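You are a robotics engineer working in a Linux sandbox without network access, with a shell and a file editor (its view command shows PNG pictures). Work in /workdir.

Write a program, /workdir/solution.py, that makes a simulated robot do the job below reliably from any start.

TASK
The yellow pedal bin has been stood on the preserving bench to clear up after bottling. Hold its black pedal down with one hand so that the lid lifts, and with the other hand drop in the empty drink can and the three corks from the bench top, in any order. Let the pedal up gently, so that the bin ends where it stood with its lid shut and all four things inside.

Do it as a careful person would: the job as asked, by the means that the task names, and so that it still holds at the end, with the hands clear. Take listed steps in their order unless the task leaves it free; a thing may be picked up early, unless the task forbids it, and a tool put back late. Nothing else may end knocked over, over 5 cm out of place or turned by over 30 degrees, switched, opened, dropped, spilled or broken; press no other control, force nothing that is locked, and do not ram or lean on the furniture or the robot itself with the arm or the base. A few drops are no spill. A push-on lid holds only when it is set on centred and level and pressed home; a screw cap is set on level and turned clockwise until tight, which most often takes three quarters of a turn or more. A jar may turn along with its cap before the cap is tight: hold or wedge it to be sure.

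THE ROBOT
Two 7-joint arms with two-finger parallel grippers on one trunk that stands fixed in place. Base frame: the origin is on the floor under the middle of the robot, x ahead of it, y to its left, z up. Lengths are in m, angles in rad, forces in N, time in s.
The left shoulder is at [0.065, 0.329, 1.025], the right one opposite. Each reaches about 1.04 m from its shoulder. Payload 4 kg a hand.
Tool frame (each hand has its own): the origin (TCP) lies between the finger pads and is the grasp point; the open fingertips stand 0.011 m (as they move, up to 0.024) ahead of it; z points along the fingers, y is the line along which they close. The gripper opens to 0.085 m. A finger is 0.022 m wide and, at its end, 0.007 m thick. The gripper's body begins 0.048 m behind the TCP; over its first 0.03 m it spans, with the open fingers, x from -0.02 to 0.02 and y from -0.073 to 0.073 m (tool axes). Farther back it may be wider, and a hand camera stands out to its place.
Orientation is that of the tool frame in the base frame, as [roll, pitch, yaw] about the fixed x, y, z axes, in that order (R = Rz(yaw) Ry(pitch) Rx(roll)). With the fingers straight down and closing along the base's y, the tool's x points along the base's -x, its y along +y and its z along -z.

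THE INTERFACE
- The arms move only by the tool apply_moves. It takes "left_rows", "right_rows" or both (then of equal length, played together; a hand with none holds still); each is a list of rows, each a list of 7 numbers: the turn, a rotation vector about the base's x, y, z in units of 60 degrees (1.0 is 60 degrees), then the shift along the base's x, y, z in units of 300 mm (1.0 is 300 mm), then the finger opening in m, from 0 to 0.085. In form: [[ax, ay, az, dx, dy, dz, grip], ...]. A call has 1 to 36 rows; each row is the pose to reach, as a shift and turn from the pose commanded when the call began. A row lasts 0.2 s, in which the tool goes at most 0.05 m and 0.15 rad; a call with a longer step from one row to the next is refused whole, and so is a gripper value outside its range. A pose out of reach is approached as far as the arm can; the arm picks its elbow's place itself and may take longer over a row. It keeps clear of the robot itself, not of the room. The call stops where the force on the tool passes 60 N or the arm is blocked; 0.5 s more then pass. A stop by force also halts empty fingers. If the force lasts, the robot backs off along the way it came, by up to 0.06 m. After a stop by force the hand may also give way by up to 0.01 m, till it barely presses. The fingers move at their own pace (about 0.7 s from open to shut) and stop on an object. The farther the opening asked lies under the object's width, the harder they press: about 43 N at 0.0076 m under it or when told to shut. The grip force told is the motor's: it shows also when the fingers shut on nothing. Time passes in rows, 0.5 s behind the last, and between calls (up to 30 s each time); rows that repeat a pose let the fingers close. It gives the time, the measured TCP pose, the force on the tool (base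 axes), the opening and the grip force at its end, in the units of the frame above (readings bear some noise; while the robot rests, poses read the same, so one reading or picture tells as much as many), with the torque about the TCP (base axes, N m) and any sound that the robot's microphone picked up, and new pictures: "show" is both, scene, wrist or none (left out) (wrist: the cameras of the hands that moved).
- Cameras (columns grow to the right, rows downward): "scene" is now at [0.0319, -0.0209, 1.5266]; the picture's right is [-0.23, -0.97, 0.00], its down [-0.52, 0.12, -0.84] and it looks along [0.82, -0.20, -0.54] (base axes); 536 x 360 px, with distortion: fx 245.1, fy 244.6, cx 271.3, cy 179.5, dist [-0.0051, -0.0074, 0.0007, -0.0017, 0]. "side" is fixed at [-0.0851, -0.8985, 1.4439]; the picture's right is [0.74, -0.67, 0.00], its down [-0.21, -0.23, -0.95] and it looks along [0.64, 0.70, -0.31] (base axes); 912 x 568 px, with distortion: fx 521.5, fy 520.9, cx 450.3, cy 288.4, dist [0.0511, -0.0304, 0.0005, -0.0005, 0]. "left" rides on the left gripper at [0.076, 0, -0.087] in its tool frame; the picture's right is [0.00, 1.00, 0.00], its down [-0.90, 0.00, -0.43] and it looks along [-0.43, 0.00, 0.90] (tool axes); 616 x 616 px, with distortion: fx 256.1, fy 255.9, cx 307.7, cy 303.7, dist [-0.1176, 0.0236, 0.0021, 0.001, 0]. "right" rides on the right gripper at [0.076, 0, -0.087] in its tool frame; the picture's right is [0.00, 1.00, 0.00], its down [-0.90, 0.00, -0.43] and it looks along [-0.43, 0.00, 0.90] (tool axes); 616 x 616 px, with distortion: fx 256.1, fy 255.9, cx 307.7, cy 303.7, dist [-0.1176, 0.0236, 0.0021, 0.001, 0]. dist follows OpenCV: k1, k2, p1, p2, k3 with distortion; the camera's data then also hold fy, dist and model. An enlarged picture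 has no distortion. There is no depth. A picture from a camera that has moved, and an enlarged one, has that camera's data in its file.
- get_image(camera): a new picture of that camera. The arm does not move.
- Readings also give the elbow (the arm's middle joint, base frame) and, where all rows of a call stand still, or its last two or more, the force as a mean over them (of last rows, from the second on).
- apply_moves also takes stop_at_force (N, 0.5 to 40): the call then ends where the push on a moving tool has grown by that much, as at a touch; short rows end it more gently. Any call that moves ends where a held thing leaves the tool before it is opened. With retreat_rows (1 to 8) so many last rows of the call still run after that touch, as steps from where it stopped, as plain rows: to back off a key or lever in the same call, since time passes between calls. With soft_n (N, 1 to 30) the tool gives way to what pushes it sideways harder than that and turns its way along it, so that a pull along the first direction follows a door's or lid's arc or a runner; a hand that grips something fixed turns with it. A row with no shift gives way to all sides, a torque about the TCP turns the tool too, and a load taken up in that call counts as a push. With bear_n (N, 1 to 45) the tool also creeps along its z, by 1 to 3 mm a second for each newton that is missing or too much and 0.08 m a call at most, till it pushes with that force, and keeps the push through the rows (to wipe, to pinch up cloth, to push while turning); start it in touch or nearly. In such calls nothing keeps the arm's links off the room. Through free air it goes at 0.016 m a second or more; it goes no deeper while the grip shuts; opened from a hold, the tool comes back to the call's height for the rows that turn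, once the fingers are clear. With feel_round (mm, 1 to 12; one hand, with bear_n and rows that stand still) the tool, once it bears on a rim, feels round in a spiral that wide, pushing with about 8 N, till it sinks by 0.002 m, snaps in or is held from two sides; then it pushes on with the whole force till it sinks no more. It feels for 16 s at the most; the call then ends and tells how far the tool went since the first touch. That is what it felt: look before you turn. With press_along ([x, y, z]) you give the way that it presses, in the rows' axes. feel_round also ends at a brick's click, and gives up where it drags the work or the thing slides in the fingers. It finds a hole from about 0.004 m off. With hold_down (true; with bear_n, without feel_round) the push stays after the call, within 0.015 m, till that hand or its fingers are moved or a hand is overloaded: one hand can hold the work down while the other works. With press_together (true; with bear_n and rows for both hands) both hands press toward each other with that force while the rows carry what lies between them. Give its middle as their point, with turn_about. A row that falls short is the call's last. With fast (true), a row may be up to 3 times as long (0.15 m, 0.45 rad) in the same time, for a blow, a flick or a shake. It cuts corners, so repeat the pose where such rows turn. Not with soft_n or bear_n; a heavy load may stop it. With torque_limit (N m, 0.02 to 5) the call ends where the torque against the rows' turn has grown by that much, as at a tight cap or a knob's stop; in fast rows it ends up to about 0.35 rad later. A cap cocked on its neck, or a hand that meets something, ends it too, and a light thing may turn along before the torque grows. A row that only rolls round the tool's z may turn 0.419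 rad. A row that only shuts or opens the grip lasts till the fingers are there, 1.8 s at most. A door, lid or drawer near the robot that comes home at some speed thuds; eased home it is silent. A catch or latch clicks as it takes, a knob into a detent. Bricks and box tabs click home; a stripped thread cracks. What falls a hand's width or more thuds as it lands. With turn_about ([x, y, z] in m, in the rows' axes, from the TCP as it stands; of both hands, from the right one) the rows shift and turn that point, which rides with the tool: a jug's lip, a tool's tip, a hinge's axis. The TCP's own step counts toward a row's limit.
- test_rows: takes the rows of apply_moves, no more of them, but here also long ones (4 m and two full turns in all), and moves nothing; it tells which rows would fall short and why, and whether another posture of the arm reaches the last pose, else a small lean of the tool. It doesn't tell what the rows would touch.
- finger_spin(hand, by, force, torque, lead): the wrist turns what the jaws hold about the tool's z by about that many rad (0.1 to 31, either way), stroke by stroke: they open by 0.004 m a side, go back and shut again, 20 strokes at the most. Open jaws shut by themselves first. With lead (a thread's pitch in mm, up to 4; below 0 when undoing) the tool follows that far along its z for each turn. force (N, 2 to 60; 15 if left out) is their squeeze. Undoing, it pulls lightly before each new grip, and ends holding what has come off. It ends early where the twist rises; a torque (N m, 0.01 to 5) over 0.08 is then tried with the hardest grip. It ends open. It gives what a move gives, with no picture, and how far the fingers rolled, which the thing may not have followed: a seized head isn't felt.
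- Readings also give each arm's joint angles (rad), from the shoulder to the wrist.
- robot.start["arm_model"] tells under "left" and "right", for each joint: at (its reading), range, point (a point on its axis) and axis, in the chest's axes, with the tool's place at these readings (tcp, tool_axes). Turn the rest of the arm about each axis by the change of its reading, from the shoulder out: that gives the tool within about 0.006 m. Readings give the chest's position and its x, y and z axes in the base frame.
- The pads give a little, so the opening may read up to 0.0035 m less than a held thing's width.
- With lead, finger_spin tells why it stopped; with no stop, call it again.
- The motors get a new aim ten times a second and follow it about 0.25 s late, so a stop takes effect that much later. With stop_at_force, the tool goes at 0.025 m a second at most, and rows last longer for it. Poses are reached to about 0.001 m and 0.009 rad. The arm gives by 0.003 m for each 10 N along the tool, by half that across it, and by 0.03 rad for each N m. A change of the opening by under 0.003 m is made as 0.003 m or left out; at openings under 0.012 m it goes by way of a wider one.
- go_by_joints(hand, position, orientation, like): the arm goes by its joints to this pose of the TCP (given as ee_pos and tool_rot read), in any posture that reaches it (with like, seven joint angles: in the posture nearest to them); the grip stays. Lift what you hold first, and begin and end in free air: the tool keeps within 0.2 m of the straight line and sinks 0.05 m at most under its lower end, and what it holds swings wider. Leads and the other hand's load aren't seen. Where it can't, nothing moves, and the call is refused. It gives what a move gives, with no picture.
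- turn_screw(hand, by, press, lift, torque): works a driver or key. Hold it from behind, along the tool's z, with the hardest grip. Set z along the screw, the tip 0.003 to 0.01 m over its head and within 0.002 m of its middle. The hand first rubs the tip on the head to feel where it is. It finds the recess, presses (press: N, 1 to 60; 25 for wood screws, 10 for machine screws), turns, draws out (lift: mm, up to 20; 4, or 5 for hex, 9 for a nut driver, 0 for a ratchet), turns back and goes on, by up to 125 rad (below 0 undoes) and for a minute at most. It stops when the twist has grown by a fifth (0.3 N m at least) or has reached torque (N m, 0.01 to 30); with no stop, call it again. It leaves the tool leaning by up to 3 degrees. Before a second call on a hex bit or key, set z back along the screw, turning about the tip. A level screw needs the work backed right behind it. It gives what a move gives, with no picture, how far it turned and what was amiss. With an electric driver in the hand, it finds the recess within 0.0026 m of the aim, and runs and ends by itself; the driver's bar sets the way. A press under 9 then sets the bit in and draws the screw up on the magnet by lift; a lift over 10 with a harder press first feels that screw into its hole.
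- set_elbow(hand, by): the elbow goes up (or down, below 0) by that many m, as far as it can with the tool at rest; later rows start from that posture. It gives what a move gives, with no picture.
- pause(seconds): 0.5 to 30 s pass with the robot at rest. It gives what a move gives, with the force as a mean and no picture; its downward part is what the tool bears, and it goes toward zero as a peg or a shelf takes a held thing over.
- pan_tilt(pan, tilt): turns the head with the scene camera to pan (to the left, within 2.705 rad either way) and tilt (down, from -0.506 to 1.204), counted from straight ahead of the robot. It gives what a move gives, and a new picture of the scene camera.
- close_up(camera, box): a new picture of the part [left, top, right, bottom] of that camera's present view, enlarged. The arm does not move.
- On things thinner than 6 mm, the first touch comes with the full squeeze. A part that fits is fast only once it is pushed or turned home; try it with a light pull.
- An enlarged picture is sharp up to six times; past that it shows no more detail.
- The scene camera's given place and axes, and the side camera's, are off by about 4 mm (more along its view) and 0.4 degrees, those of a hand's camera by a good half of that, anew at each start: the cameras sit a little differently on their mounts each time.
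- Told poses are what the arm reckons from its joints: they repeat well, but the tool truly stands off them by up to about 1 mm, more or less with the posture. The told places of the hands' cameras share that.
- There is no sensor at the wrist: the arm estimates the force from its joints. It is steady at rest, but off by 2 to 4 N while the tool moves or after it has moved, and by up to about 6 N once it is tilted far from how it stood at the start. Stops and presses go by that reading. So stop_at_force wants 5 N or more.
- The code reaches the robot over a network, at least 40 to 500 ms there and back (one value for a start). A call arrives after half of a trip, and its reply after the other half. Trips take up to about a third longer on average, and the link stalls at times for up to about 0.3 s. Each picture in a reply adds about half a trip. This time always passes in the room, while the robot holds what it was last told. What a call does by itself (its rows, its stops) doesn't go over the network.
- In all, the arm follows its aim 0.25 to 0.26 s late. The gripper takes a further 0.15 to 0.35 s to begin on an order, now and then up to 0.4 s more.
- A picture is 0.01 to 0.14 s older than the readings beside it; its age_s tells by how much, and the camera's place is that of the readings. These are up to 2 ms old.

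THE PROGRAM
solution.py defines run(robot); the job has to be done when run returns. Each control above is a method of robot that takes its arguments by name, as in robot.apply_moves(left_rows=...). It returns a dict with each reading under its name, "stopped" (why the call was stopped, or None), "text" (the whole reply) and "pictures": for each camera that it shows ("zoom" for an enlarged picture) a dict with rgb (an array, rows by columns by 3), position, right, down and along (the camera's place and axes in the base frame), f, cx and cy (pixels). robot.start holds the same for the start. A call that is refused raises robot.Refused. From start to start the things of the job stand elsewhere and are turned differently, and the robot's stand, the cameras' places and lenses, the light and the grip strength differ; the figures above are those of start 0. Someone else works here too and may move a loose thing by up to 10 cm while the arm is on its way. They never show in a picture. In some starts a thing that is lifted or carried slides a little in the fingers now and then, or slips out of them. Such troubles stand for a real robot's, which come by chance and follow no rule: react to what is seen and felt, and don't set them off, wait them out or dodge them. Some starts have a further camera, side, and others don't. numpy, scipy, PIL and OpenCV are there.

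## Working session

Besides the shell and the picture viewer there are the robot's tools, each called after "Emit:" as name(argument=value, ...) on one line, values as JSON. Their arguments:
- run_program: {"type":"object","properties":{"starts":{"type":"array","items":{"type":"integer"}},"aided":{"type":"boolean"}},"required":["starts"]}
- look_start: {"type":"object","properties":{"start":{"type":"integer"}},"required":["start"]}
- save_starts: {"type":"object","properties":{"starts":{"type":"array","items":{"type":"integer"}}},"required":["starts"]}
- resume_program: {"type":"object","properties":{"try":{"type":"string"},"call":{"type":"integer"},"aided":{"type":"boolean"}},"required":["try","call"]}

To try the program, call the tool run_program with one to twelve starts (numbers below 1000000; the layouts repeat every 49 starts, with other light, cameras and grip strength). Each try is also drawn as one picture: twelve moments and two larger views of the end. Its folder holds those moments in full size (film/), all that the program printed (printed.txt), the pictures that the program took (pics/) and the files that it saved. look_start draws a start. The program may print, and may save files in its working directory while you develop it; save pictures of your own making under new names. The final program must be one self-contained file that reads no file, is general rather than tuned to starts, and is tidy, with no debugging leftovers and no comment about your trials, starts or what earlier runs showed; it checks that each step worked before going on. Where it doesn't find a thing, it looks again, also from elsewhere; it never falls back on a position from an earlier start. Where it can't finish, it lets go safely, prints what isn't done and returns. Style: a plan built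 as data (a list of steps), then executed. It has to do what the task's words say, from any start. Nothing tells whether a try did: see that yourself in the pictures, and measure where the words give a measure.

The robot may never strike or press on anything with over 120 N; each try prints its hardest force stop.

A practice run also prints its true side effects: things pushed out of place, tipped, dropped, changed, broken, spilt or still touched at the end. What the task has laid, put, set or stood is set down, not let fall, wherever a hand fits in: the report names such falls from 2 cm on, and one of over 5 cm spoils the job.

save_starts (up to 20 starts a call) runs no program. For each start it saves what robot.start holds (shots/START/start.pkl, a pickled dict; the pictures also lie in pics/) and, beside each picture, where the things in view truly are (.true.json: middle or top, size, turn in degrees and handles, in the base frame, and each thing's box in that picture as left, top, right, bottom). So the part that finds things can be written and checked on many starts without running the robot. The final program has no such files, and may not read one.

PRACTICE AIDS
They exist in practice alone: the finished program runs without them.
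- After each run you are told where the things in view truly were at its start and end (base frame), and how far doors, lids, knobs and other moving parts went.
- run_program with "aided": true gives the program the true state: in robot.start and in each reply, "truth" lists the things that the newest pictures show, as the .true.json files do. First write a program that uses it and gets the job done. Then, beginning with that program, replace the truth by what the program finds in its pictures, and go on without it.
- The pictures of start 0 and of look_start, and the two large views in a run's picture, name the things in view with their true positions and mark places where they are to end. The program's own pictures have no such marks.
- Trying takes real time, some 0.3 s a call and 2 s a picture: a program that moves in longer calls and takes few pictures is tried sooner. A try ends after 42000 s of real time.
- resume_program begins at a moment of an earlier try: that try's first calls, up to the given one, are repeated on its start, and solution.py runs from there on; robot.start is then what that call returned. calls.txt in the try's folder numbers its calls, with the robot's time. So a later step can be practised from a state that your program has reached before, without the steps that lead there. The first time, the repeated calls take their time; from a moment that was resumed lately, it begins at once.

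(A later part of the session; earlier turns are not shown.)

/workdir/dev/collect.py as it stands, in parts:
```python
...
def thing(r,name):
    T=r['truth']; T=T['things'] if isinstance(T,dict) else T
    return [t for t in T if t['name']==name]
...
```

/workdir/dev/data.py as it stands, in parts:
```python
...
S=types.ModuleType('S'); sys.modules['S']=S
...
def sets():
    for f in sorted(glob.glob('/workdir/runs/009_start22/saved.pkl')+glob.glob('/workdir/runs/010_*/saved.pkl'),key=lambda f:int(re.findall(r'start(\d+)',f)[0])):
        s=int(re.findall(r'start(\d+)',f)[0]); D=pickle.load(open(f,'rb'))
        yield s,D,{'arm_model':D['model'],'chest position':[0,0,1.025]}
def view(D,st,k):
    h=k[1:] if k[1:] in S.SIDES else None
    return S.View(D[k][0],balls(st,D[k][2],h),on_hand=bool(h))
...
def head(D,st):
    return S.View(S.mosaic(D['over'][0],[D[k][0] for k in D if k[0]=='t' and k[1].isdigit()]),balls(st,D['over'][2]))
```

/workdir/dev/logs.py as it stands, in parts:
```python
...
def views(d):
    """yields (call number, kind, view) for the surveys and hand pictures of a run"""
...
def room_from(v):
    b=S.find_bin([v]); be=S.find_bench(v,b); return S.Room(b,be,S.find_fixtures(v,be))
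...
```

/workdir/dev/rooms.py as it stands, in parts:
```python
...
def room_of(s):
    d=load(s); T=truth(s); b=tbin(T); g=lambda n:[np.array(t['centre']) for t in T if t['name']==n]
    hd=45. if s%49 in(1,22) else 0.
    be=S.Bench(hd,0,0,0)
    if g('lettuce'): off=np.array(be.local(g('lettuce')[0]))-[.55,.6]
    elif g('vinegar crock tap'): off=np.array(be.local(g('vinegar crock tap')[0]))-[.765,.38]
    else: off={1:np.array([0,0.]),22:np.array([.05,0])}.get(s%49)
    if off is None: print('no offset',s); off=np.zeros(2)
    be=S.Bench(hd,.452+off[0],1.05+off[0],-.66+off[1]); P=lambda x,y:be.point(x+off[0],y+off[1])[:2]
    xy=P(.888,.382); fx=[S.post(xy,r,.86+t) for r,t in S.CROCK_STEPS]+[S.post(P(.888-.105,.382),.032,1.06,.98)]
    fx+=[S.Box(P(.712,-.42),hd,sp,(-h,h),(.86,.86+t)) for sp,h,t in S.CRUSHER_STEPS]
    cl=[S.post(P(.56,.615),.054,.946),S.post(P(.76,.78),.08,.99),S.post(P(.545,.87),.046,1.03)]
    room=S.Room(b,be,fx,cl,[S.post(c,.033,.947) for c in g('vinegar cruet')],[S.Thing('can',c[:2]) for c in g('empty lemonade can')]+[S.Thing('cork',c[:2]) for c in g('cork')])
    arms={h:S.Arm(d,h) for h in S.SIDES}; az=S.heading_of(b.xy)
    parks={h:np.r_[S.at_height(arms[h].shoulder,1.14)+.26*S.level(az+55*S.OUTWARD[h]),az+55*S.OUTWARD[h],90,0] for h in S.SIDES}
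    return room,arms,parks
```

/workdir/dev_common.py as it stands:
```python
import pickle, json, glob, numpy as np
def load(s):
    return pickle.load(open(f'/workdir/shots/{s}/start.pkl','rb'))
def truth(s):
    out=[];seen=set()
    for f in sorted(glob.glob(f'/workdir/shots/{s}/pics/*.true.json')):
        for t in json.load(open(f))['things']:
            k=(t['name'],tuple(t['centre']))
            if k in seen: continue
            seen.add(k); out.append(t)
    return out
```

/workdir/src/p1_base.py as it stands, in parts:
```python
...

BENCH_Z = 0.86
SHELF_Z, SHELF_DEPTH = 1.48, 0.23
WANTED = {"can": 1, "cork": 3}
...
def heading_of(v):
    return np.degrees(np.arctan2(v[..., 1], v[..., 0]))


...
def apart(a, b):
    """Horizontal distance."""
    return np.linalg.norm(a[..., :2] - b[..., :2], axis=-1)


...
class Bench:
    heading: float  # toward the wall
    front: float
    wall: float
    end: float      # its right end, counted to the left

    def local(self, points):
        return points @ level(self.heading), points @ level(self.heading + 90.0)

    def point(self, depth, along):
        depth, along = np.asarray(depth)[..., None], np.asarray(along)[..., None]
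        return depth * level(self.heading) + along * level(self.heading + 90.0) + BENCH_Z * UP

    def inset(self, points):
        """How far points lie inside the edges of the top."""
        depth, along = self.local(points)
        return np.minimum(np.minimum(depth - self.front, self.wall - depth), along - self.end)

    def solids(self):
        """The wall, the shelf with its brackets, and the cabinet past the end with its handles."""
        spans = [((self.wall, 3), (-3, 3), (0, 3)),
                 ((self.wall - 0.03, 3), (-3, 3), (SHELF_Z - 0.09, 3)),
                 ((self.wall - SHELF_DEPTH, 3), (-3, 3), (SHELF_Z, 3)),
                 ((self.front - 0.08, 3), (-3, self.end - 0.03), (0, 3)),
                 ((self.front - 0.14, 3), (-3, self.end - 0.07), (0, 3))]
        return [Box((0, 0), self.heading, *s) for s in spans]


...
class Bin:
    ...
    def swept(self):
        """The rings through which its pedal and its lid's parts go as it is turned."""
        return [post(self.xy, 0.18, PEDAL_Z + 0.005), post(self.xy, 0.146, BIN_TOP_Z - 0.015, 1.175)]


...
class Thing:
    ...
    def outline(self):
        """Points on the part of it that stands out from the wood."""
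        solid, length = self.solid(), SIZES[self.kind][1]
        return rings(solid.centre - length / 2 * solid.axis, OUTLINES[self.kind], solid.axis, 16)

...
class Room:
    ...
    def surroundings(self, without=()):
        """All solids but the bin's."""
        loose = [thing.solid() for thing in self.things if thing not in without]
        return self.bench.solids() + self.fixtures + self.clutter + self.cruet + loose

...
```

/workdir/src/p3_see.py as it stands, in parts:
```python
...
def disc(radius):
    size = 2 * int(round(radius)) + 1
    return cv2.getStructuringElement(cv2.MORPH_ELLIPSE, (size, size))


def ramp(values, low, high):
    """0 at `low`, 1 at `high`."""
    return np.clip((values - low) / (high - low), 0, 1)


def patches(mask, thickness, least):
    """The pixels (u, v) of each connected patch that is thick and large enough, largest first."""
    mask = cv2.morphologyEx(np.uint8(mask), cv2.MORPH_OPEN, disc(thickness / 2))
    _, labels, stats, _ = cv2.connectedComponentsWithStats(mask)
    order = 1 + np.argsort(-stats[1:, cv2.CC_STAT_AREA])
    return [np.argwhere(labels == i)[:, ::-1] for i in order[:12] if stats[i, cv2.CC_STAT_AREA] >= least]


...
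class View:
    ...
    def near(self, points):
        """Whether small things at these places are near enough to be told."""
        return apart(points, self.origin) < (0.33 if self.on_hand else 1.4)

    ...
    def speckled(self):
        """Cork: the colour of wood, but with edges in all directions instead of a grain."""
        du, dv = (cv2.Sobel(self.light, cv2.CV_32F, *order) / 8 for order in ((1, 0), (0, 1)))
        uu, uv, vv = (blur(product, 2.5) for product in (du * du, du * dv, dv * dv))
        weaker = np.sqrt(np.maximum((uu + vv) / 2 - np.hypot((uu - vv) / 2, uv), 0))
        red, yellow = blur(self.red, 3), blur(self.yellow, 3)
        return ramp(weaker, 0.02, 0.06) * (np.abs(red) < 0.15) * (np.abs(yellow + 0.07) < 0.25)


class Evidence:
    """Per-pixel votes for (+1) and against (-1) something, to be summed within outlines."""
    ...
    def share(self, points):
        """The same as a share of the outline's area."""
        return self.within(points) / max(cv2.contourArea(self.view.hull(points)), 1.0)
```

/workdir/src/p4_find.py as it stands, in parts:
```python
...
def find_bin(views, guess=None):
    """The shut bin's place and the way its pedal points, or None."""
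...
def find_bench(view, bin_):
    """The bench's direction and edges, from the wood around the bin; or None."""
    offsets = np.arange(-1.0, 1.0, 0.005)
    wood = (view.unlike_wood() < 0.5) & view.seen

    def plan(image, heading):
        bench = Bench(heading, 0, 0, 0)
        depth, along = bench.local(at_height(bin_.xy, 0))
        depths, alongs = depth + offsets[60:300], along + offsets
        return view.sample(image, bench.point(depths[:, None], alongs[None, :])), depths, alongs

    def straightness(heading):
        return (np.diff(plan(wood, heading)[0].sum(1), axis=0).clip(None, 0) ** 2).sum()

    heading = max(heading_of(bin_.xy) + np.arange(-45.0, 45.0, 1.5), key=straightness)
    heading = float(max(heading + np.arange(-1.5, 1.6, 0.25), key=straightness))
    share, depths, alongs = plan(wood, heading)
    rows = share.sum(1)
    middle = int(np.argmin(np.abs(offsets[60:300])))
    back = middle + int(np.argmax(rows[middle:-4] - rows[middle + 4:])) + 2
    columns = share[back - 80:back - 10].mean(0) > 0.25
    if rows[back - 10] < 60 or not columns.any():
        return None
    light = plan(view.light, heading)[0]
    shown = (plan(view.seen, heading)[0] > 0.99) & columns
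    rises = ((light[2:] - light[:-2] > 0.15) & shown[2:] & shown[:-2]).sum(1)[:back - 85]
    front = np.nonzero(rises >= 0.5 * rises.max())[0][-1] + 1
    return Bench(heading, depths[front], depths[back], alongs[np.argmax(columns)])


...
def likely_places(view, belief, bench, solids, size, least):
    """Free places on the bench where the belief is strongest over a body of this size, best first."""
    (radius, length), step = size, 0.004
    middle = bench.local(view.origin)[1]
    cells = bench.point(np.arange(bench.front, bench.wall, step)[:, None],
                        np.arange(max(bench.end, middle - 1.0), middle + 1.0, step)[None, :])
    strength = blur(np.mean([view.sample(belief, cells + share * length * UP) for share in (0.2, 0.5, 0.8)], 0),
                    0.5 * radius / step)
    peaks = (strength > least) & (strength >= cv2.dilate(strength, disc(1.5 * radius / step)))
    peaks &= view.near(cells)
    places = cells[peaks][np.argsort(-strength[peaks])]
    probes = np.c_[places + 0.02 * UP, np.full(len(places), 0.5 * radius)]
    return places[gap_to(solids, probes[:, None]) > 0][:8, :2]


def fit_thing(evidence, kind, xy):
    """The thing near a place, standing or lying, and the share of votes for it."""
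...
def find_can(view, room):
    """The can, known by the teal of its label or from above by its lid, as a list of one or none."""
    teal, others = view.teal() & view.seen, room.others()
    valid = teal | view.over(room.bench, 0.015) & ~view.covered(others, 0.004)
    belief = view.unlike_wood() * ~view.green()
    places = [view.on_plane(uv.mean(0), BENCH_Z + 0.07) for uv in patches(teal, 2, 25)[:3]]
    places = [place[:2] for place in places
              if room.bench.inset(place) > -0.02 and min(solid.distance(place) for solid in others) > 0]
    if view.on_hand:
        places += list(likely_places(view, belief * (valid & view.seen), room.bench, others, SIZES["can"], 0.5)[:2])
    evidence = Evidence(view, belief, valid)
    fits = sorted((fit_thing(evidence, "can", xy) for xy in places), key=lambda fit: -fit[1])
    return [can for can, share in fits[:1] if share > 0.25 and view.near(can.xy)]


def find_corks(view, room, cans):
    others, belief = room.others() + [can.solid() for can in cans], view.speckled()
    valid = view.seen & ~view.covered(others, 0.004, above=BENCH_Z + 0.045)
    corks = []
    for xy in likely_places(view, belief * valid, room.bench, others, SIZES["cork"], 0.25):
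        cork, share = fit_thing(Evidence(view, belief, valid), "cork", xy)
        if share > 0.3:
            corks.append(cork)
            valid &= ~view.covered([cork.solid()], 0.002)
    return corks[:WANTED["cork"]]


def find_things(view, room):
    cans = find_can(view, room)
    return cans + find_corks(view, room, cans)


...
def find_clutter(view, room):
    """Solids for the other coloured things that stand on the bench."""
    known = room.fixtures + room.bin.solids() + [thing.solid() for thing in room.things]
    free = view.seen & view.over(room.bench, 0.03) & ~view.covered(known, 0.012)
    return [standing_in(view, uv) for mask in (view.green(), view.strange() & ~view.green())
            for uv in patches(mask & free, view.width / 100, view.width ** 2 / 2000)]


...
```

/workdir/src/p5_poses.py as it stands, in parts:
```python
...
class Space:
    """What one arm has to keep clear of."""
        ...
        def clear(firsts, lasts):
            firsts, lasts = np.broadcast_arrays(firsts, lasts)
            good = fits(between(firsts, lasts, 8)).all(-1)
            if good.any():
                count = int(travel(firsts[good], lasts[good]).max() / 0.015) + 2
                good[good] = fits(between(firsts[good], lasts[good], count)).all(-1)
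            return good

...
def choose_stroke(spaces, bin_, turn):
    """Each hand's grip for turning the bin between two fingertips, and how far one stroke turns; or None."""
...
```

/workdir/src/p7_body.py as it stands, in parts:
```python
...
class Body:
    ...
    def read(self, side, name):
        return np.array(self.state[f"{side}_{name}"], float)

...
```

View /workdir/view/a.png

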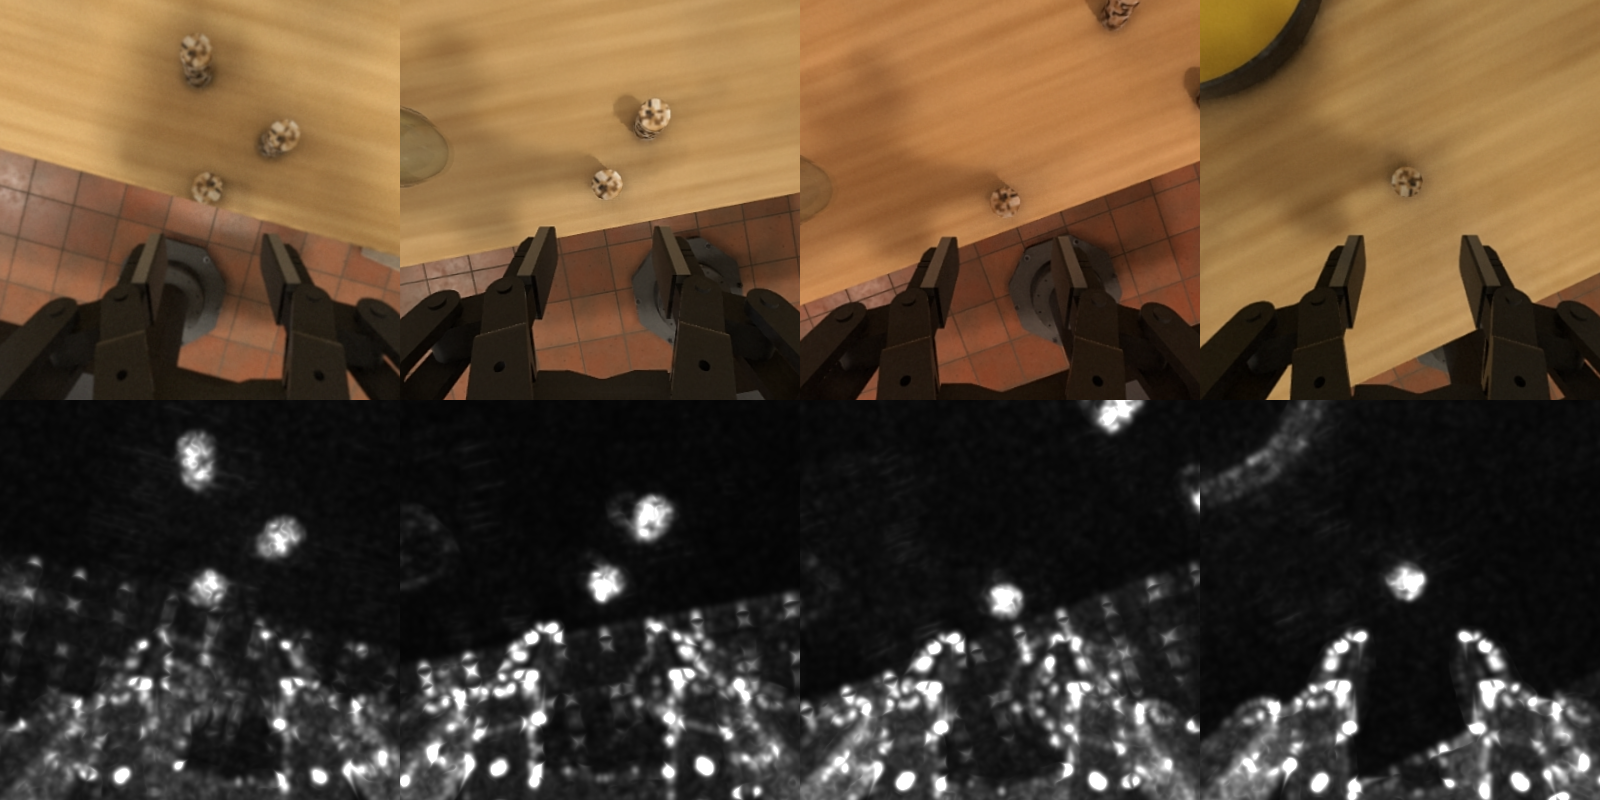

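```bash
cd /workdir; python3 - <<'EOF'
p='src/p3_see.py'; s=open(p).read()
s=s.replace('''        return ramp(weaker, 0.02, 0.06) * (np.abs(red) < 0.15) * (np.abs(yellow + 0.07) < 0.25)
''','''        by_black = cv2.dilate(cv2.erode(np.uint8(self.light < -0.9), disc(3)), disc(9))
        return ramp(weaker, 0.015, 0.045) * (np.abs(red) < 0.15) * (np.abs(yellow + 0.07) < 0.25) * (1 - by_black)
''')
open(p,'w').write(s)
p='src/p1_base.py'; s=open(p).read()
s=s.replace('''    end: float      # its right end, counted to the left
''','''    right: float    # its ends, counted to the left
    left: float
''')
s=s.replace("return np.minimum(np.minimum(depth - self.front, self.wall - depth), along - self.end)","return np.min([depth - self.front, self.wall - depth, along - self.right, self.left - along], 0)")
s=s.replace("self.end","self.right").replace("the cabinet past the end with","the cabinet past the right end with")
open(p,'w').write(s)
p='src/p4_find.py'; s=open(p).read()
s=s.replace("bench = Bench(heading, 0, 0, 0)","bench = Bench(heading, 0, 0, 0, 0)")
s=s.replace("alongs[np.argmax(columns)])","*alongs[columns][[0, -1]])")
s=s.replace('''    middle = bench.local(view.origin)[1]
    cells = bench.point(np.arange(bench.front, bench.wall, step)[:, None],
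                        np.arange(max(bench.end, middle - 1.0), middle + 1.0, step)[None, :])
''','''    cells = bench.point(np.arange(bench.front, bench.wall, step)[:, None], np.arange(bench.right, bench.left, step))
''')
s=s.replace("for uv in patches(teal, 2, 25)[:3]]","for uv in patches(teal, 2, 25)[:5]]")
s=s.replace('''    evidence = Evidence(view, belief, valid)
    fits = sorted((fit_thing(evidence, "can", xy) for xy in places), key=lambda fit: -fit[1])
    return [can for can, share in fits[:1] if share > 0.25 and view.near(can.xy)]
''','''    evidence, label = Evidence(view, belief, valid), Evidence(view, 0.5 + 0.5 * teal)
    fits = sorted((fit_thing(evidence, "can", xy) for xy in places), key=lambda fit: -fit[1])
    return [can for can, share in fits if share > 0.25 and view.near(can.xy) and (
        label.share(can.outline()) > 0.05 or view.on_hand and apart(can.xy, view.origin) < 0.12)][:1]
''')
s=s.replace("if share > 0.3:\n            corks","if share > 0.5:\n            corks")
open(p,'w').write(s)
p='dev/rooms.py'; s=open(p).read()
s=s.replace("S.Bench(hd,0,0,0)","S.Bench(hd,0,0,0,0)").replace("-.66+off[1]);","-.66+off[1],.93+off[1]);")
s=s.replace("22:np.array([.05,0])}","22:np.array([.05,0]),3:np.array([0,.21])}")
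open(p,'w').write(s)
EOF
cd dev; cat > t_sv.py <<'EOF'
from logs import *
fit0=S.fit_thing; rec=[]
def fit(ev,kind,xy):
    t,sh=fit0(ev,kind,xy); v=ev.view
    rec.append((kind,t.xy.round(3).tolist(),None if t.lying is None else round(t.lying),round(sh,2))); return t,sh
S.fit_thing=fit
def show(name,v,room):
    rec.clear(); th=S.find_things(v,room); ok=[t.xy.round(3).tolist() for t in th]
    print(name,'OK',[(r[0][:3],r[1],r[3]) if r[2] is None else r for r in {str(r[1]):r for r in rec}.values() if r[1] in ok],'  rejected',[r for r in rec if r[1] not in ok and r[3]>.15])
for d,upto in eval(sys.argv[1]):
    room=None
    for i,k,f in views(d):
        if i>upto: break
        if k=='survey':
            v=f()
            if room is None: room=room_from(v); room.things=S.find_things(v,room); room.clutter=S.find_clutter(v,room); print(room.bench)
            else: room.bin=S.find_bin([v])
            show(f'{d} {i}',v,room)
        elif k=='bin': room.bin=S.find_bin([f()],room.bin)
        elif k in S.SIDES: show(f'    {i} {k}',f(),room)
if len(sys.argv)>2:
  for s,D,st in sets():
    v=head(D,st); room=room_from(v); print(round(room.bench.right,2),round(room.bench.left,2),end=' '); show(s,v,room)
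    for hh in ('bleft','bright','gleft','gright'):
        if hh in D: show('     '+hh,view(D,st,hh),room)
EOF
python3 t_sv.py "[('015_start0',150),('015_start2',130),('015_start5',100),('015_start9',999)]" 1 | grep -v 'OK \[\]   rejected \[\]'
```

```text
Bench(heading=0.5071273946600217, front=np.float64(0.4548505681648404), wall=np.float64(1.059850568164841), right=np.float64(-0.6758698694784167), left=np.float64(0.9641301305215848))
015_start0 5 OK [('can', [0.542, -0.616], 0.49), ('cor', [0.566, -0.006], 1.0), ('cor', [0.523, -0.087], 1.0), ('cor', [0.468, -0.042], 1.0)]   rejected []
    15 left OK [('cor', [0.567, -0.003], 0.89)]   rejected []
    30 right OK [('cor', [0.467, -0.047], 0.77), ('cor', [0.52, -0.091], 0.63), ('cor', [0.562, -0.01], 0.63)]   rejected []
    41 right OK [('cor', [0.521, -0.09], 0.75), ('cor', [0.563, -0.01], 0.6)]   rejected []
    52 right OK [('cor', [0.563, -0.009], 0.77)]   rejected []
    63 right OK [('can', [0.529, -0.607], 0.99)]   rejected []
    118 left OK []   rejected [('can', [0.623, 0.832], None, 0.25)]
    120 left OK [('can', [0.531, 0.802], 0.53)]   rejected []
Bench(heading=0.41587038252024655, front=np.float64(0.4560580412980064), wall=np.float64(1.056058041298007), right=np.float64(-0.6617410953084055), left=np.float64(0.883258904691596))
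015_start2 5 OK [('can', [0.506, -0.306], 0.81), ('cor', [0.816, 0.184], 1.0), ('cor', [0.539, 0.208], 1.0), ('cor', [0.493, 0.254], 0.98)]   rejected [('can', [0.505, -0.306], None, 0.81)]
    13 right OK [('can', [0.502, -0.306], 0.83)]   rejected []
    23 right OK [('can', [0.528, -0.028], 0.91), ('cor', [0.493, 0.251], 0.79), ('cor', [0.539, 0.206], 0.77)]   rejected []
    27 right OK [('can', [0.484, 0.034], 85, 0.28)]   rejected []
    41 left OK [('cor', [0.541, 0.208], 0.89), ('cor', [0.495, 0.254], 0.92)]   rejected []
    52 left OK [('cor', [0.541, 0.208], 0.94)]   rejected [('cork', [0.544, -0.047], None, 0.21)]
    59 left OK [('cor', [0.488, 0.205], 0.95)]   rejected [('cork', [0.544, -0.047], None, 0.22)]
    61 left OK [('cor', [0.488, 0.205], 0.94)]   rejected []
    72 left OK [('can', [0.53, -0.03], 0.96)]   rejected []
    83 left OK [('cor', [0.818, 0.184], 0.95)]   rejected []
Bench(heading=-0.05774465090534697, front=np.float64(0.46536005101812306), wall=np.float64(1.0753600510181236), right=np.float64(-0.6716995018096449), left=np.float64(0.8183004981903566))
015_start5 5 OK [('can', [0.542, -0.338], 0.91), ('cor', [0.614, -0.069], 0.99), ('cor', [0.512, -0.128], 0.99), ('cor', [0.49, 0.078], 0.98)]   rejected []
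    30 left OK [('cor', [0.597, -0.06], 0.86), ('cor', [0.478, 0.084], 0.93), ('cor', [0.499, -0.119], 0.83)]   rejected []
    41 left OK [('cor', [0.5, -0.12], 0.96), ('cor', [0.598, -0.061], 0.88)]   rejected [('can', [0.526, -0.331], None, 0.17), ('can', [0.526, -0.331], None, 0.17), ('can', [0.526, -0.332], None, 0.17)]
    52 left OK [('cor', [0.599, -0.06], 0.94)]   rejected []
    63 left OK [('can', [0.527, -0.326], 0.87)]   rejected []
Bench(heading=0.1334959150064976, front=np.float64(0.450976031876838), wall=np.float64(1.0459760318768385), right=np.float64(-0.6126272793411703), left=np.float64(1.0173727206588312))
015_start9 5 OK [('can', [0.564, -0.541], 0.5), ('cor', [0.597, 0.402], 0.99), ('cor', [0.611, 0.2], 1.0), ('cor', [0.603, -0.054], 0.99)]   rejected []
    16 left OK [('cor', [0.606, -0.051], 0.95)]   rejected []
    77 left OK []   rejected [('can', [0.74, -0.035], None, 0.6)]
    216 left OK [('cor', [0.603, -0.054], 0.9)]   rejected [('cork', [0.613, 0.219], None, 0.48)]
    227 left OK [('cor', [0.595, 0.401], 0.71), ('cor', [0.612, 0.201], 0.9)]   rejected []
    238 left OK [('cor', [0.598, 0.399], 0.92)]   rejected []
    252 left OK []   rejected [('can', [0.504, 0.801], 137, 0.4)]
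015_start9 254 OK []   rejected [('can', [0.565, -0.542], None, 0.24)]
015_start9 281 OK [('can', [0.564, -0.541], 0.5)]   rejected []
    304 left OK []   rejected [('can', [0.558, -0.548], None, 0.16)]
    326 right OK [('can', [0.561, -0.534], 0.98)]   rejected []
-0.67 0.97 0 OK [('can', [0.542, -0.617], 0.46), ('cor', [0.567, -0.006], 1.0), ('cor', [0.469, -0.042], 1.0), ('cor', [0.523, -0.087], 0.99)]   rejected []
     bleft OK []   rejected [('can', [0.608, 0.557], None, 0.88), ('can', [0.496, 0.411], None, 0.99)]
     bright OK [('cor', [0.47, -0.046], 0.77), ('cor', [0.524, -0.088], 0.76), ('cor', [0.565, -0.011], 0.55)]   rejected [('can', [0.646, -0.466], None, 0.97), ('can', [0.528, -0.387], 179, 1.0)]
     gleft OK [('cor', [0.563, -0.002], 0.85), ('cor', [0.523, -0.083], 0.82), ('cor', [0.468, -0.039], 0.91)]   rejected []
     gright OK []   rejected [('can', [0.533, -0.61], None, 0.49), ('can', [0.533, -0.61], None, 0.49), ('can', [0.533, -0.611], None, 0.49)]
-0.66 0.78 2 OK [('can', [0.506, -0.307], 0.8), ('cor', [0.818, 0.182], 1.0), ('cor', [0.54, 0.207], 0.99), ('cor', [0.496, 0.253], 0.88)]   rejected []
     bleft OK [('cor', [0.54, 0.211], 0.99)]   rejected [('can', [0.505, -0.311], None, 0.8), ('can', [0.525, 0.374], 180, 0.99), ('can', [0.512, 0.375], 2, 0.99)]
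     bright OK []   rejected [('can', [0.531, -0.474], 167, 1.0), ('can', [0.531, -0.474], 167, 0.99)]
     gleft OK [('cor', [0.541, 0.209], 0.97), ('cor', [0.496, 0.255], 0.96)]   rejected []
     gright OK [('can', [0.502, -0.306], 0.86)]   rejected []
-0.45 1.07 3 OK [('can', [0.589, -0.32], 0.87), ('cor', [0.589, 0.308], 0.95), ('cor', [0.488, 0.201], 0.96), ('cor', [0.642, 0.144], 0.97)]   rejected []
     bleft OK [('cor', [0.589, 0.303], 0.89), ('cor', [0.646, 0.135], 0.78), ('cor', [0.487, 0.195], 0.87)]   rejected [('can', [0.581, 0.59], None, 0.93), ('can', [0.509, -0.009], -8, 0.56)]
     bright OK []   rejected [('can', [0.508, -0.384], -1, 0.99), ('can', [0.465, 0.13], 156, 0.27)]
     gleft OK [('cor', [0.644, 0.137], 0.83), ('cor', [0.586, 0.302], 0.91)]   rejected []
     gright OK [('can', [0.59, -0.32], 0.95)]   rejected []
-0.61 1.03 4 OK [('can', [0.549, -0.094], 0.91), ('cor', [0.585, 0.511], 1.0), ('cor', [0.611, 0.354], 0.99), ('cor', [0.525, 0.008], 0.99)]   rejected [('can', [0.549, -0.093], None, 0.91)]
     bleft OK [('cor', [0.623, 0.353], 0.96)]   rejected [('can', [0.487, 0.03], 113, 0.83), ('can', [0.582, 0.628], None, 0.94), ('can', [0.494, 0.446], 89, 0.98)]
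     bright OK [('cor', [0.53, 0.009], 0.92)]   rejected [('can', [0.613, -0.438], None, 0.95), ('can', [0.504, -0.337], -3, 0.99)]
     gleft OK [('cor', [0.616, 0.356], 0.92), ('cor', [0.593, 0.509], 0.95)]   rejected [('can', [0.749, 0.787], 150, 0.52)]
     gright OK [('can', [0.551, -0.089], 0.9), ('cor', [0.528, 0.01], 0.92)]   rejected []
-0.68 0.78 5 OK [('can', [0.541, -0.339], 0.9), ('cor', [0.613, -0.07], 0.99), ('cor', [0.511, -0.129], 0.99), ('cor', [0.492, 0.076], 0.73)]   rejected []
     bleft OK [('cor', [0.6, -0.06], 1.02), ('cor', [0.481, 0.082], 0.96), ('cor', [0.508, -0.117], 0.8)]   rejected [('can', [0.53, -0.33], None, 0.84), ('can', [0.618, 0.424], None, 0.93)]
     bright OK [('can', [0.512, -0.348], 22, 0.88), ('cor', [0.499, -0.126], 0.99)]   rejected [('can', [0.538, -0.51], 163, 0.99)]
     gleft OK [('cor', [0.499, -0.119], 0.96), ('cor', [0.597, -0.061], 0.92), ('cor', [0.477, 0.084], 0.96)]   rejected []
     gright OK [('can', [0.527, -0.331], 0.86), ('cor', [0.5, -0.126], 0.98), ('cor', [0.598, -0.066], 0.98)]   rejected []
-0.61 1.02 6 OK [('can', [0.616, -0.207], 0.84), ('cor', [0.568, 0.327], 0.98), ('cor', [0.546, 0.53], 0.97), ('cor', [0.558, 0.21], 0.97)]   rejected []
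     bright OK []   rejected [('can', [0.62, -0.382], None, 0.96)]
     gleft OK [('cor', [0.565, 0.328], 0.78), ('cor', [0.544, 0.533], 0.9)]   rejected [('cork', [0.554, 0.212], None, 0.32)]
     gright OK [('can', [0.608, -0.204], 0.82)]   rejected [('cork', [0.488, -0.484], -10, 0.2)]
-0.66 0.97 7 OK [('can', [0.547, -0.568], 0.59), ('cor', [0.678, 0.14], 1.0), ('cor', [0.491, 0.155], 1.0), ('cor', [0.514, -0.179], 0.99)]   rejected []
     bleft OK [('cor', [0.674, 0.141], 0.89), ('cor', [0.488, 0.154], 0.84)]   rejected [('can', [0.582, 0.557], None, 0.95), ('can', [0.508, -0.036], -5, 0.58)]
     bright OK [('cor', [0.517, -0.178], 0.94)]   rejected [('can', [0.525, -0.429], 177, 1.0), ('can', [0.513, -0.428], -5, 1.0)]
     gleft OK [('cor', [0.488, 0.154], 0.88), ('cor', [0.673, 0.139], 0.68)]   rejected [('cork', [0.512, -0.176], None, 0.22)]
     gright OK []   rejected [('can', [0.552, -0.568], None, 0.8), ('can', [0.552, -0.568], None, 0.8), ('can', [0.552, -0.568], None, 0.8)]
-0.69 0.95 8 OK [('can', [0.538, -0.582], 0.6), ('cor', [0.601, 0.081], 1.0), ('cor', [0.527, 0.292], 0.99), ('cor', [0.513, -0.02], 1.0)]   rejected []
     bleft OK [('cor', [0.597, 0.079], 0.59), ('cor', [0.526, 0.29], 0.58)]   rejected [('can', [0.525, -0.583], None, 0.21), ('can', [0.581, 0.536], None, 0.93), ('can', [0.524, -0.053], 189, 0.38)]
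     bright OK [('cork', [0.514, -0.017], 16, 0.77)]   rejected [('can', [0.631, -0.529], None, 0.95), ('can', [0.515, 0.048], 33, 0.29)]
     gleft OK [('cor', [0.523, 0.286], 0.82), ('cor', [0.595, 0.077], 0.66)]   rejected [('cork', [0.509, -0.021], None, 0.33)]
     gright OK []   rejected [('can', [0.538, -0.583], None, 0.84), ('can', [0.538, -0.583], None, 0.84), ('can', [0.538, -0.583], None, 0.84)]
-0.61 1.02 9 OK [('can', [0.564, -0.541], 0.5), ('cor', [0.613, 0.2], 1.0), ('cor', [0.597, 0.401], 0.99), ('cor', [0.605, -0.055], 0.99)]   rejected []
     bleft OK [('cor', [0.611, 0.202], 0.96)]   rejected [('can', [0.562, -0.544], None, 0.19), ('can', [0.582, 0.55], None, 0.94), ('can', [0.512, 0.428], 12, 1.0)]
     bright OK [('cor', [0.602, -0.054], 0.74)]   rejected [('can', [0.523, -0.418], 175, 1.0), ('can', [0.489, 0.081], 173, 0.44)]
     gleft OK [('cor', [0.614, 0.202], 0.92), ('cor', [0.597, 0.401], 0.94)]   rejected []
     gright OK [('can', [0.562, -0.536], 0.95)]   rejected []
-0.61 0.85 10 OK [('can', [0.663, -0.327], 0.67), ('cor', [0.622, 0.312], 0.99), ('cor', [0.585, -0.138], 0.99), ('cor', [0.532, 0.207], 0.99)]   rejected []
     bleft OK [('cor', [0.53, 0.206], 0.86)]   rejected [('can', [0.633, 0.451], None, 0.94)]
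     bright OK [('cork', [0.581, -0.14], 32, 0.85)]   rejected [('can', [0.606, -0.495], None, 0.99), ('can', [0.55, 0.007], -3, 0.66), ('cork', [0.665, -0.108], None, 0.3), ('cork', [0.665, -0.108], None, 0.3)]
     gleft OK [('cor', [0.613, 0.31], 0.91)]   rejected [('cork', [0.529, 0.207], None, 0.26)]
     gright OK [('can', [0.65, -0.325], 0.77), ('cor', [0.578, -0.144], 0.93)]   rejected []
-0.66 0.98 11 OK [('can', [0.586, -0.234], 0.81), ('cor', [0.632, 0.016], 1.0), ('cor', [0.462, 0.192], 0.99), ('cor', [0.591, 0.243], 0.99)]   rejected []
     bleft OK [('cor', [0.637, 0.019], 0.98), ('cor', [0.598, 0.243], 0.96)]   rejected [('can', [0.588, 0.583], None, 0.93), ('can', [0.507, 0.463], 16, 0.99)]
     bright OK [('cor', [0.643, 0.02], 0.68)]   rejected [('can', [0.515, -0.39], 176, 0.99), ('can', [0.488, -0.368], 93, 0.97)]
     gleft OK [('cor', [0.596, 0.242], 0.87), ('cor', [0.468, 0.191], 0.96), ('cor', [0.636, 0.017], 0.87)]   rejected []
     gright OK [('can', [0.594, -0.229], 0.84), ('cor', [0.639, 0.015], 0.85)]   rejected []
-0.66 0.98 12 OK [('can', [0.564, -0.06], 0.75), ('cor', [0.567, 0.238], 1.0), ('cor', [0.502, 0.221], 1.0), ('cor', [0.524, 0.357], 0.99)]   rejected []
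     bleft OK [('cor', [0.505, 0.215], 0.98), ('cor', [0.57, 0.228], 0.92)]   rejected [('can', [0.598, 0.567], None, 0.92), ('can', [0.512, 0.442], 14, 0.99)]
     bright OK []   rejected [('can', [0.622, -0.47], None, 0.92), ('can', [0.519, -0.361], -4, 1.0), ('cork', [0.61, -0.056], None, 0.31), ('cork', [0.61, -0.056], None, 0.31)]
     gleft OK [('cor', [0.566, 0.231], 0.88), ('cor', [0.504, 0.216], 0.88), ('cor', [0.526, 0.351], 0.95)]   rejected []
     gright OK [('can', [0.559, -0.065], 0.82), ('cor', [0.504, 0.212], 0.96), ('cor', [0.565, 0.227], 0.95)]   rejected []
-0.66 0.38 22 OK [('can', [0.575, 0.216], 0.82), ('cor', [0.654, 0.591], 1.0), ('cor', [0.521, 0.356], 0.98), ('cor', [0.335, 0.432], 0.98)]   rejected [('can', [0.574, 0.215], None, 0.82)]
     bleft OK [('cor', [0.667, 0.599], 0.93), ('cor', [0.529, 0.358], 0.98)]   rejected [('can', [0.377, 0.588], 99, 1.0), ('can', [0.436, 0.805], None, 0.97)]
     bright OK []   rejected [('can', [0.579, 0.221], None, 0.45)]
     gleft OK [('cor', [0.526, 0.359], 0.96), ('cor', [0.342, 0.435], 0.98)]   rejected [('can', [0.203, 0.607], 217, 0.35), ('cork', [0.661, 0.596], None, 0.49)]
     gright OK [('can', [0.579, 0.219], 0.91), ('cor', [0.341, 0.436], 0.99), ('cor', [0.528, 0.361], 0.98)]   rejected []
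```

```bash
cd /workdir; python3 - <<'EOF'
p='src/p1_base.py'; s=open(p).read()
s=s.replace('''    right: float    # its ends, counted to the left
    left: float
''','''    end: float      # its right end, counted to the left
''')
s=s.replace("along - self.right, self.left - along], 0)","along - self.end, self.end + BENCH_LENGTH - along], 0)")
s=s.replace("self.right","self.end").replace("BENCH_Z = 0.86\n","BENCH_Z, BENCH_LENGTH = 0.86, 1.58\n")
open(p,'w').write(s)
p='src/p4_find.py'; s=open(p).read()
s=s.replace("bench = Bench(heading, 0, 0, 0, 0)","bench = Bench(heading, 0, 0, 0)")
s=s.replace("*alongs[columns][[0, -1]])","alongs[np.argmax(columns)])")
s=s.replace("np.arange(bench.right, bench.left, step))","bench.end + np.arange(0, BENCH_LENGTH, step))")
s=s.replace('''    return [can for can, share in fits if share > 0.25 and view.near(can.xy) and (
        label.share(can.outline()) > 0.05 or view.on_hand and apart(can.xy, view.origin) < 0.12)][:1]
''','''    known = [thing.xy for thing in room.things if thing.kind == "can" and view.on_hand]
    return [can for can, share in fits if view.near(can.xy) and (
        share > 0.2 and label.share(can.outline()) > 0.05
        or share > 0.6 and any(apart(can.xy, xy) < 0.15 for xy in known))][:1]
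''')
s=s.replace('''"""The can, known by the teal of its label or from above by its lid, as a list of one or none."""''','''"""The can as a list of one or none. It is known by its teal label, or from above where it is expected."""''')
open(p,'w').write(s)
p='dev/rooms.py'; s=open(p).read()
s=s.replace("S.Bench(hd,0,0,0,0)","S.Bench(hd,0,0,0)").replace("-.66+off[1],.93+off[1]);","-.66+off[1]);")
open(p,'w').write(s)
EOF
cd dev; sed -i 's/print(round(room.bench.right,2),round(room.bench.left,2),end=. .); //' t_sv.py; cat > t_st.py <<'EOF'
from rooms import *
for s in eval(sys.argv[1]):
    room,arms,parks=room_of(s); sp={h:S.Space(arms[h],room.surroundings()+room.bin.swept(),S.NO_LOAD) for h in S.SIDES}
    for t in (-90,90):
        st=S.choose_stroke(sp,room.bin,t); ax=S.heading_of(room.bin.xy)
        print(s,room.bin.xy,t,st and (st[1],[(st[0][h]-[ax,0,ax,0,0]).round(2).tolist()[:4] for h in S.SIDES]))
EOF
python3 t_st.py "[9,1,6,27,34,35,36,43,45,3,4,33,42,47]"
```

```text
9 [0.859 0.041] -90 (np.float64(-45.0), [[115.0, 1.12, -50.0, 14.0], [-75.0, 1.12, 50.0, 14.0]])
9 [0.859 0.041] 90 (np.float64(45.0), [[70.0, 1.12, -50.0, 14.0], [-120.0, 1.12, 50.0, 14.0]])
1 [0.536 0.41 ] -90 (np.float64(-45.0), [[105.0, 1.12, -72.5, 14.0], [-80.0, 1.12, 50.0, 14.0]])
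1 [0.536 0.41 ] 90 (np.float64(45.0), [[60.0, 1.12, -72.5, 14.0], [-125.0, 1.12, 50.0, 14.0]])
6 [0.728 0.175] -90 (np.float64(-45.0), [[100.0, 1.12, -80.0, 14.0], [-85.0, 1.12, 65.0, 14.0]])
6 [0.728 0.175] 90 (np.float64(45.0), [[55.0, 1.12, -80.0, 14.0], [-130.0, 1.12, 65.0, 14.0]])
27 [0.878 0.001] -90 (np.float64(-40.0), [[110.0, 1.12, -42.5, 14.0], [-75.0, 1.12, 50.0, 14.0]])
27 [0.878 0.001] 90 (np.float64(40.0), [[70.0, 1.12, -42.5, 14.0], [-115.0, 1.12, 50.0, 14.0]])
34 [ 0.842 -0.105] -90 (np.float64(-40.0), [[105.0, 1.02, -50.0, 14.0], [-85.0, 1.02, 42.5, 28.0]])
34 [ 0.842 -0.105] 90 (np.float64(40.0), [[65.0, 1.02, -50.0, 14.0], [-125.0, 1.02, 42.5, 28.0]])
35 [ 0.9   -0.074] -90 (np.float64(-45.0), [[125.0, 1.12, -42.5, 14.0], [-70.0, 1.12, 42.5, 14.0]])
35 [ 0.9   -0.074] 90 (np.float64(45.0), [[80.0, 1.12, -42.5, 14.0], [-115.0, 1.12, 42.5, 14.0]])
36 [ 0.945 -0.188] -90 (np.float64(-15.0), [[105.0, 1.02, -35.0, 14.0], [-95.0, 1.02, 35.0, 28.0]])
36 [ 0.945 -0.188] 90 (np.float64(15.0), [[90.0, 1.02, -35.0, 14.0], [-110.0, 1.02, 35.0, 28.0]])
43 [ 0.937 -0.138] -90 (np.float64(-20.0), [[100.0, 1.02, -35.0, 14.0], [-95.0, 1.02, 35.0, 28.0]])
43 [ 0.937 -0.138] 90 (np.float64(20.0), [[80.0, 1.02, -35.0, 14.0], [-115.0, 1.02, 35.0, 28.0]])
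45 [ 0.705 -0.009] -90 (np.float64(-45.0), [[115.0, 1.07, -72.5, 14.0], [-65.0, 1.07, 72.5, 14.0]])
45 [ 0.705 -0.009] 90 (np.float64(45.0), [[70.0, 1.07, -72.5, 14.0], [-110.0, 1.07, 72.5, 14.0]])
3 [0.867 0.107] -90 (np.float64(-45.0), [[110.0, 1.12, -57.5, 14.0], [-90.0, 1.12, 42.5, 28.0]])
3 [0.867 0.107] 90 (np.float64(45.0), [[65.0, 1.12, -57.5, 14.0], [-135.0, 1.12, 42.5, 28.0]])
4 [0.86  0.155] -90 (np.float64(-30.0), [[125.0, 1.12, -42.5, 28.0], [-75.0, 1.12, 42.5, 14.0]])
4 [0.86  0.155] 90 (np.float64(30.0), [[95.0, 1.12, -42.5, 28.0], [-105.0, 1.12, 42.5, 14.0]])
33 [ 0.922 -0.196] -90 (np.float64(-20.0), [[105.0, 1.02, -35.0, 14.0], [-90.0, 1.02, 42.5, 28.0]])
33 [ 0.922 -0.196] 90 (np.float64(20.0), [[85.0, 1.02, -35.0, 14.0], [-110.0, 1.02, 42.5, 28.0]])
42 [ 0.916 -0.078] -90 (np.float64(-40.0), [[125.0, 1.12, -42.5, 14.0], [-70.0, 1.12, 42.5, 14.0]])
42 [ 0.916 -0.078] 90 (np.float64(40.0), [[85.0, 1.12, -42.5, 14.0], [-110.0, 1.12, 42.5, 14.0]])
47 [ 0.887 -0.098] -90 (np.float64(-35.0), [[110.0, 1.12, -42.5, 14.0], [-90.0, 1.12, 42.5, 28.0]])
47 [ 0.887 -0.098] 90 (np.float64(35.0), [[75.0, 1.12, -42.5, 14.0], [-125.0, 1.12, 42.5, 28.0]])
```

```bash
cd /workdir; python3 - <<'EOF'
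import sys; sys.path.insert(0,'/workdir')
from dev_common import truth
import numpy as np, cv2
for t in truth(19): print(t['name'],t['centre'],t.get('size'),t.get('yaw'))
for s in range(49):
    if s in (1,22): continue
    T=truth(s); c=[t for t in T if 'crock' in t['name']]; 
    off=[np.array(t['centre'][:2])-[.55,.6] for t in T if t['name']=='lettuce']
    off=off[0] if off else np.array([0,.21]) if s==3 else np.zeros(2)
    d=[round(float(np.linalg.norm(np.array(t['centre'][:2])-off-[.888,.382])),3) for t in T if t['name']=='cork']
    if min(d)<.22: print(s,d)
EOF
ls runs/006_start19/pics | head -30
```

```text
empty lemonade can [0.555, -0.235, 0.917] [0.066, 0.066, 0.115] 51.0
yellow recycling bin [0.705, -0.013, 1.032] [0.25, 0.25, 0.345] 2.0
cork [0.603, 0.299, 0.881] [0.024, 0.024, 0.042] 124.0
cork [0.602, 0.156, 0.881] [0.024, 0.024, 0.042] -74.0
cork [0.853, 0.265, 0.881] [0.024, 0.024, 0.042] -9.0
vinegar cruet [0.55, 0.416, 0.902] [0.064, 0.061, 0.085] -90.0
lettuce [0.55, 0.6, 0.906] [0.114, 0.113, 0.092] -90.0
vinegar crock tap [0.765, 0.38, 1.043] None None
yellow recycling bin pedal [0.709, -0.163, 0.899] None None
2 [0.419, 0.394, 0.213]
17 [0.368, 0.466, 0.2]
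19 [0.297, 0.365, 0.122]
36 [0.453, 0.387, 0.207]
48 [0.531, 0.43, 0.187]
000_left.json
000_left.png
000_right.json
000_right.png
000_scene.json
000_scene.png
000_side.json
000_side.png
003_left.json
003_left.png
004_zoom.json
004_zoom.png
007_right.json
007_right.png
008_zoom.json
008_zoom.png
009_scene.json
009_scene.png
010_side.json
010_side.png
013_zoom.json
013_zoom.png
014_zoom.json
014_zoom.png
015_side.json
015_side.png
```

Emit:
look_start(start=19)

```text
time: 0.0
left_ee_pos: [0.3741, 0.3353, 1.1296]
left_tool_rot: [3.14, 0.002, 3.142]
left_wrist_force: [0.0, 0.0, 0.0]
left_moment: [0.0, 0.0, 0.0]
left_finger_gap: 0.0852
left_grip_force: 0.1
left_joint angles: [-1.909, -0.375, -1.339, 1.567, -0.367, 1.655, -2.587]
left_elbow: [0.103, 0.1759, 1.414]
right_ee_pos: [0.3737, -0.3353, 1.1293]
right_tool_rot: [-3.141, 0.002, -3.14]
right_wrist_force: [0.0, 0.0, 0.0]
right_moment: [0.0, 0.0, 0.0]
right_finger_gap: 0.0852
right_grip_force: 0.0
right_joint angles: [-1.915, -0.384, -1.332, 1.569, -0.375, 1.662, -2.576]
right_elbow: [0.1052, -0.1732, 1.4131]
chest position: [-0.0, -0.0, 1.0248]
chest axes: [[1.0, 0.0, 0.0], [0.0, 1.0, 0.0], [0.0, 0.0, 1.0]]
head pan, tilt: [-0.028, 0.565]
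pictures: runs/016_start19/pics/000_scene.png, runs/016_start19/pics/000_right.png, runs/016_start19/pics/000_left.png, runs/016_start19/pics/000_side.png
```

```bash
cd /workdir; python3 - <<'EOF'
import cv2, numpy as np, glob
ims=[]
for f in ['runs/006_start19/pics/004_zoom.png','runs/006_start19/pics/003_left.png','runs/006_start19/pics/008_zoom.png']:
    a=cv2.imread(f); ims.append(cv2.resize(a,(int(a.shape[1]*520/a.shape[0]),520)))
a=cv2.imread('runs/016_start19/pics/000_left.png'); b=cv2.imread('runs/016_start19/pics/000_scene.png')
top=np.hstack(ims); bot=np.hstack([cv2.resize(a[:300,150:450],(520,520),interpolation=cv2.INTER_CUBIC),cv2.resize(b[60:220,130:370],(780,520),interpolation=cv2.INTER_CUBIC)])
W=max(top.shape[1],bot.shape[1]); pad=lambda x:np.pad(x,((0,0),(0,W-x.shape[1]),(0,0)))
cv2.imwrite('view/a.png',np.vstack([pad(top),pad(bot)]))
EOF
```

```text
(no output)
```

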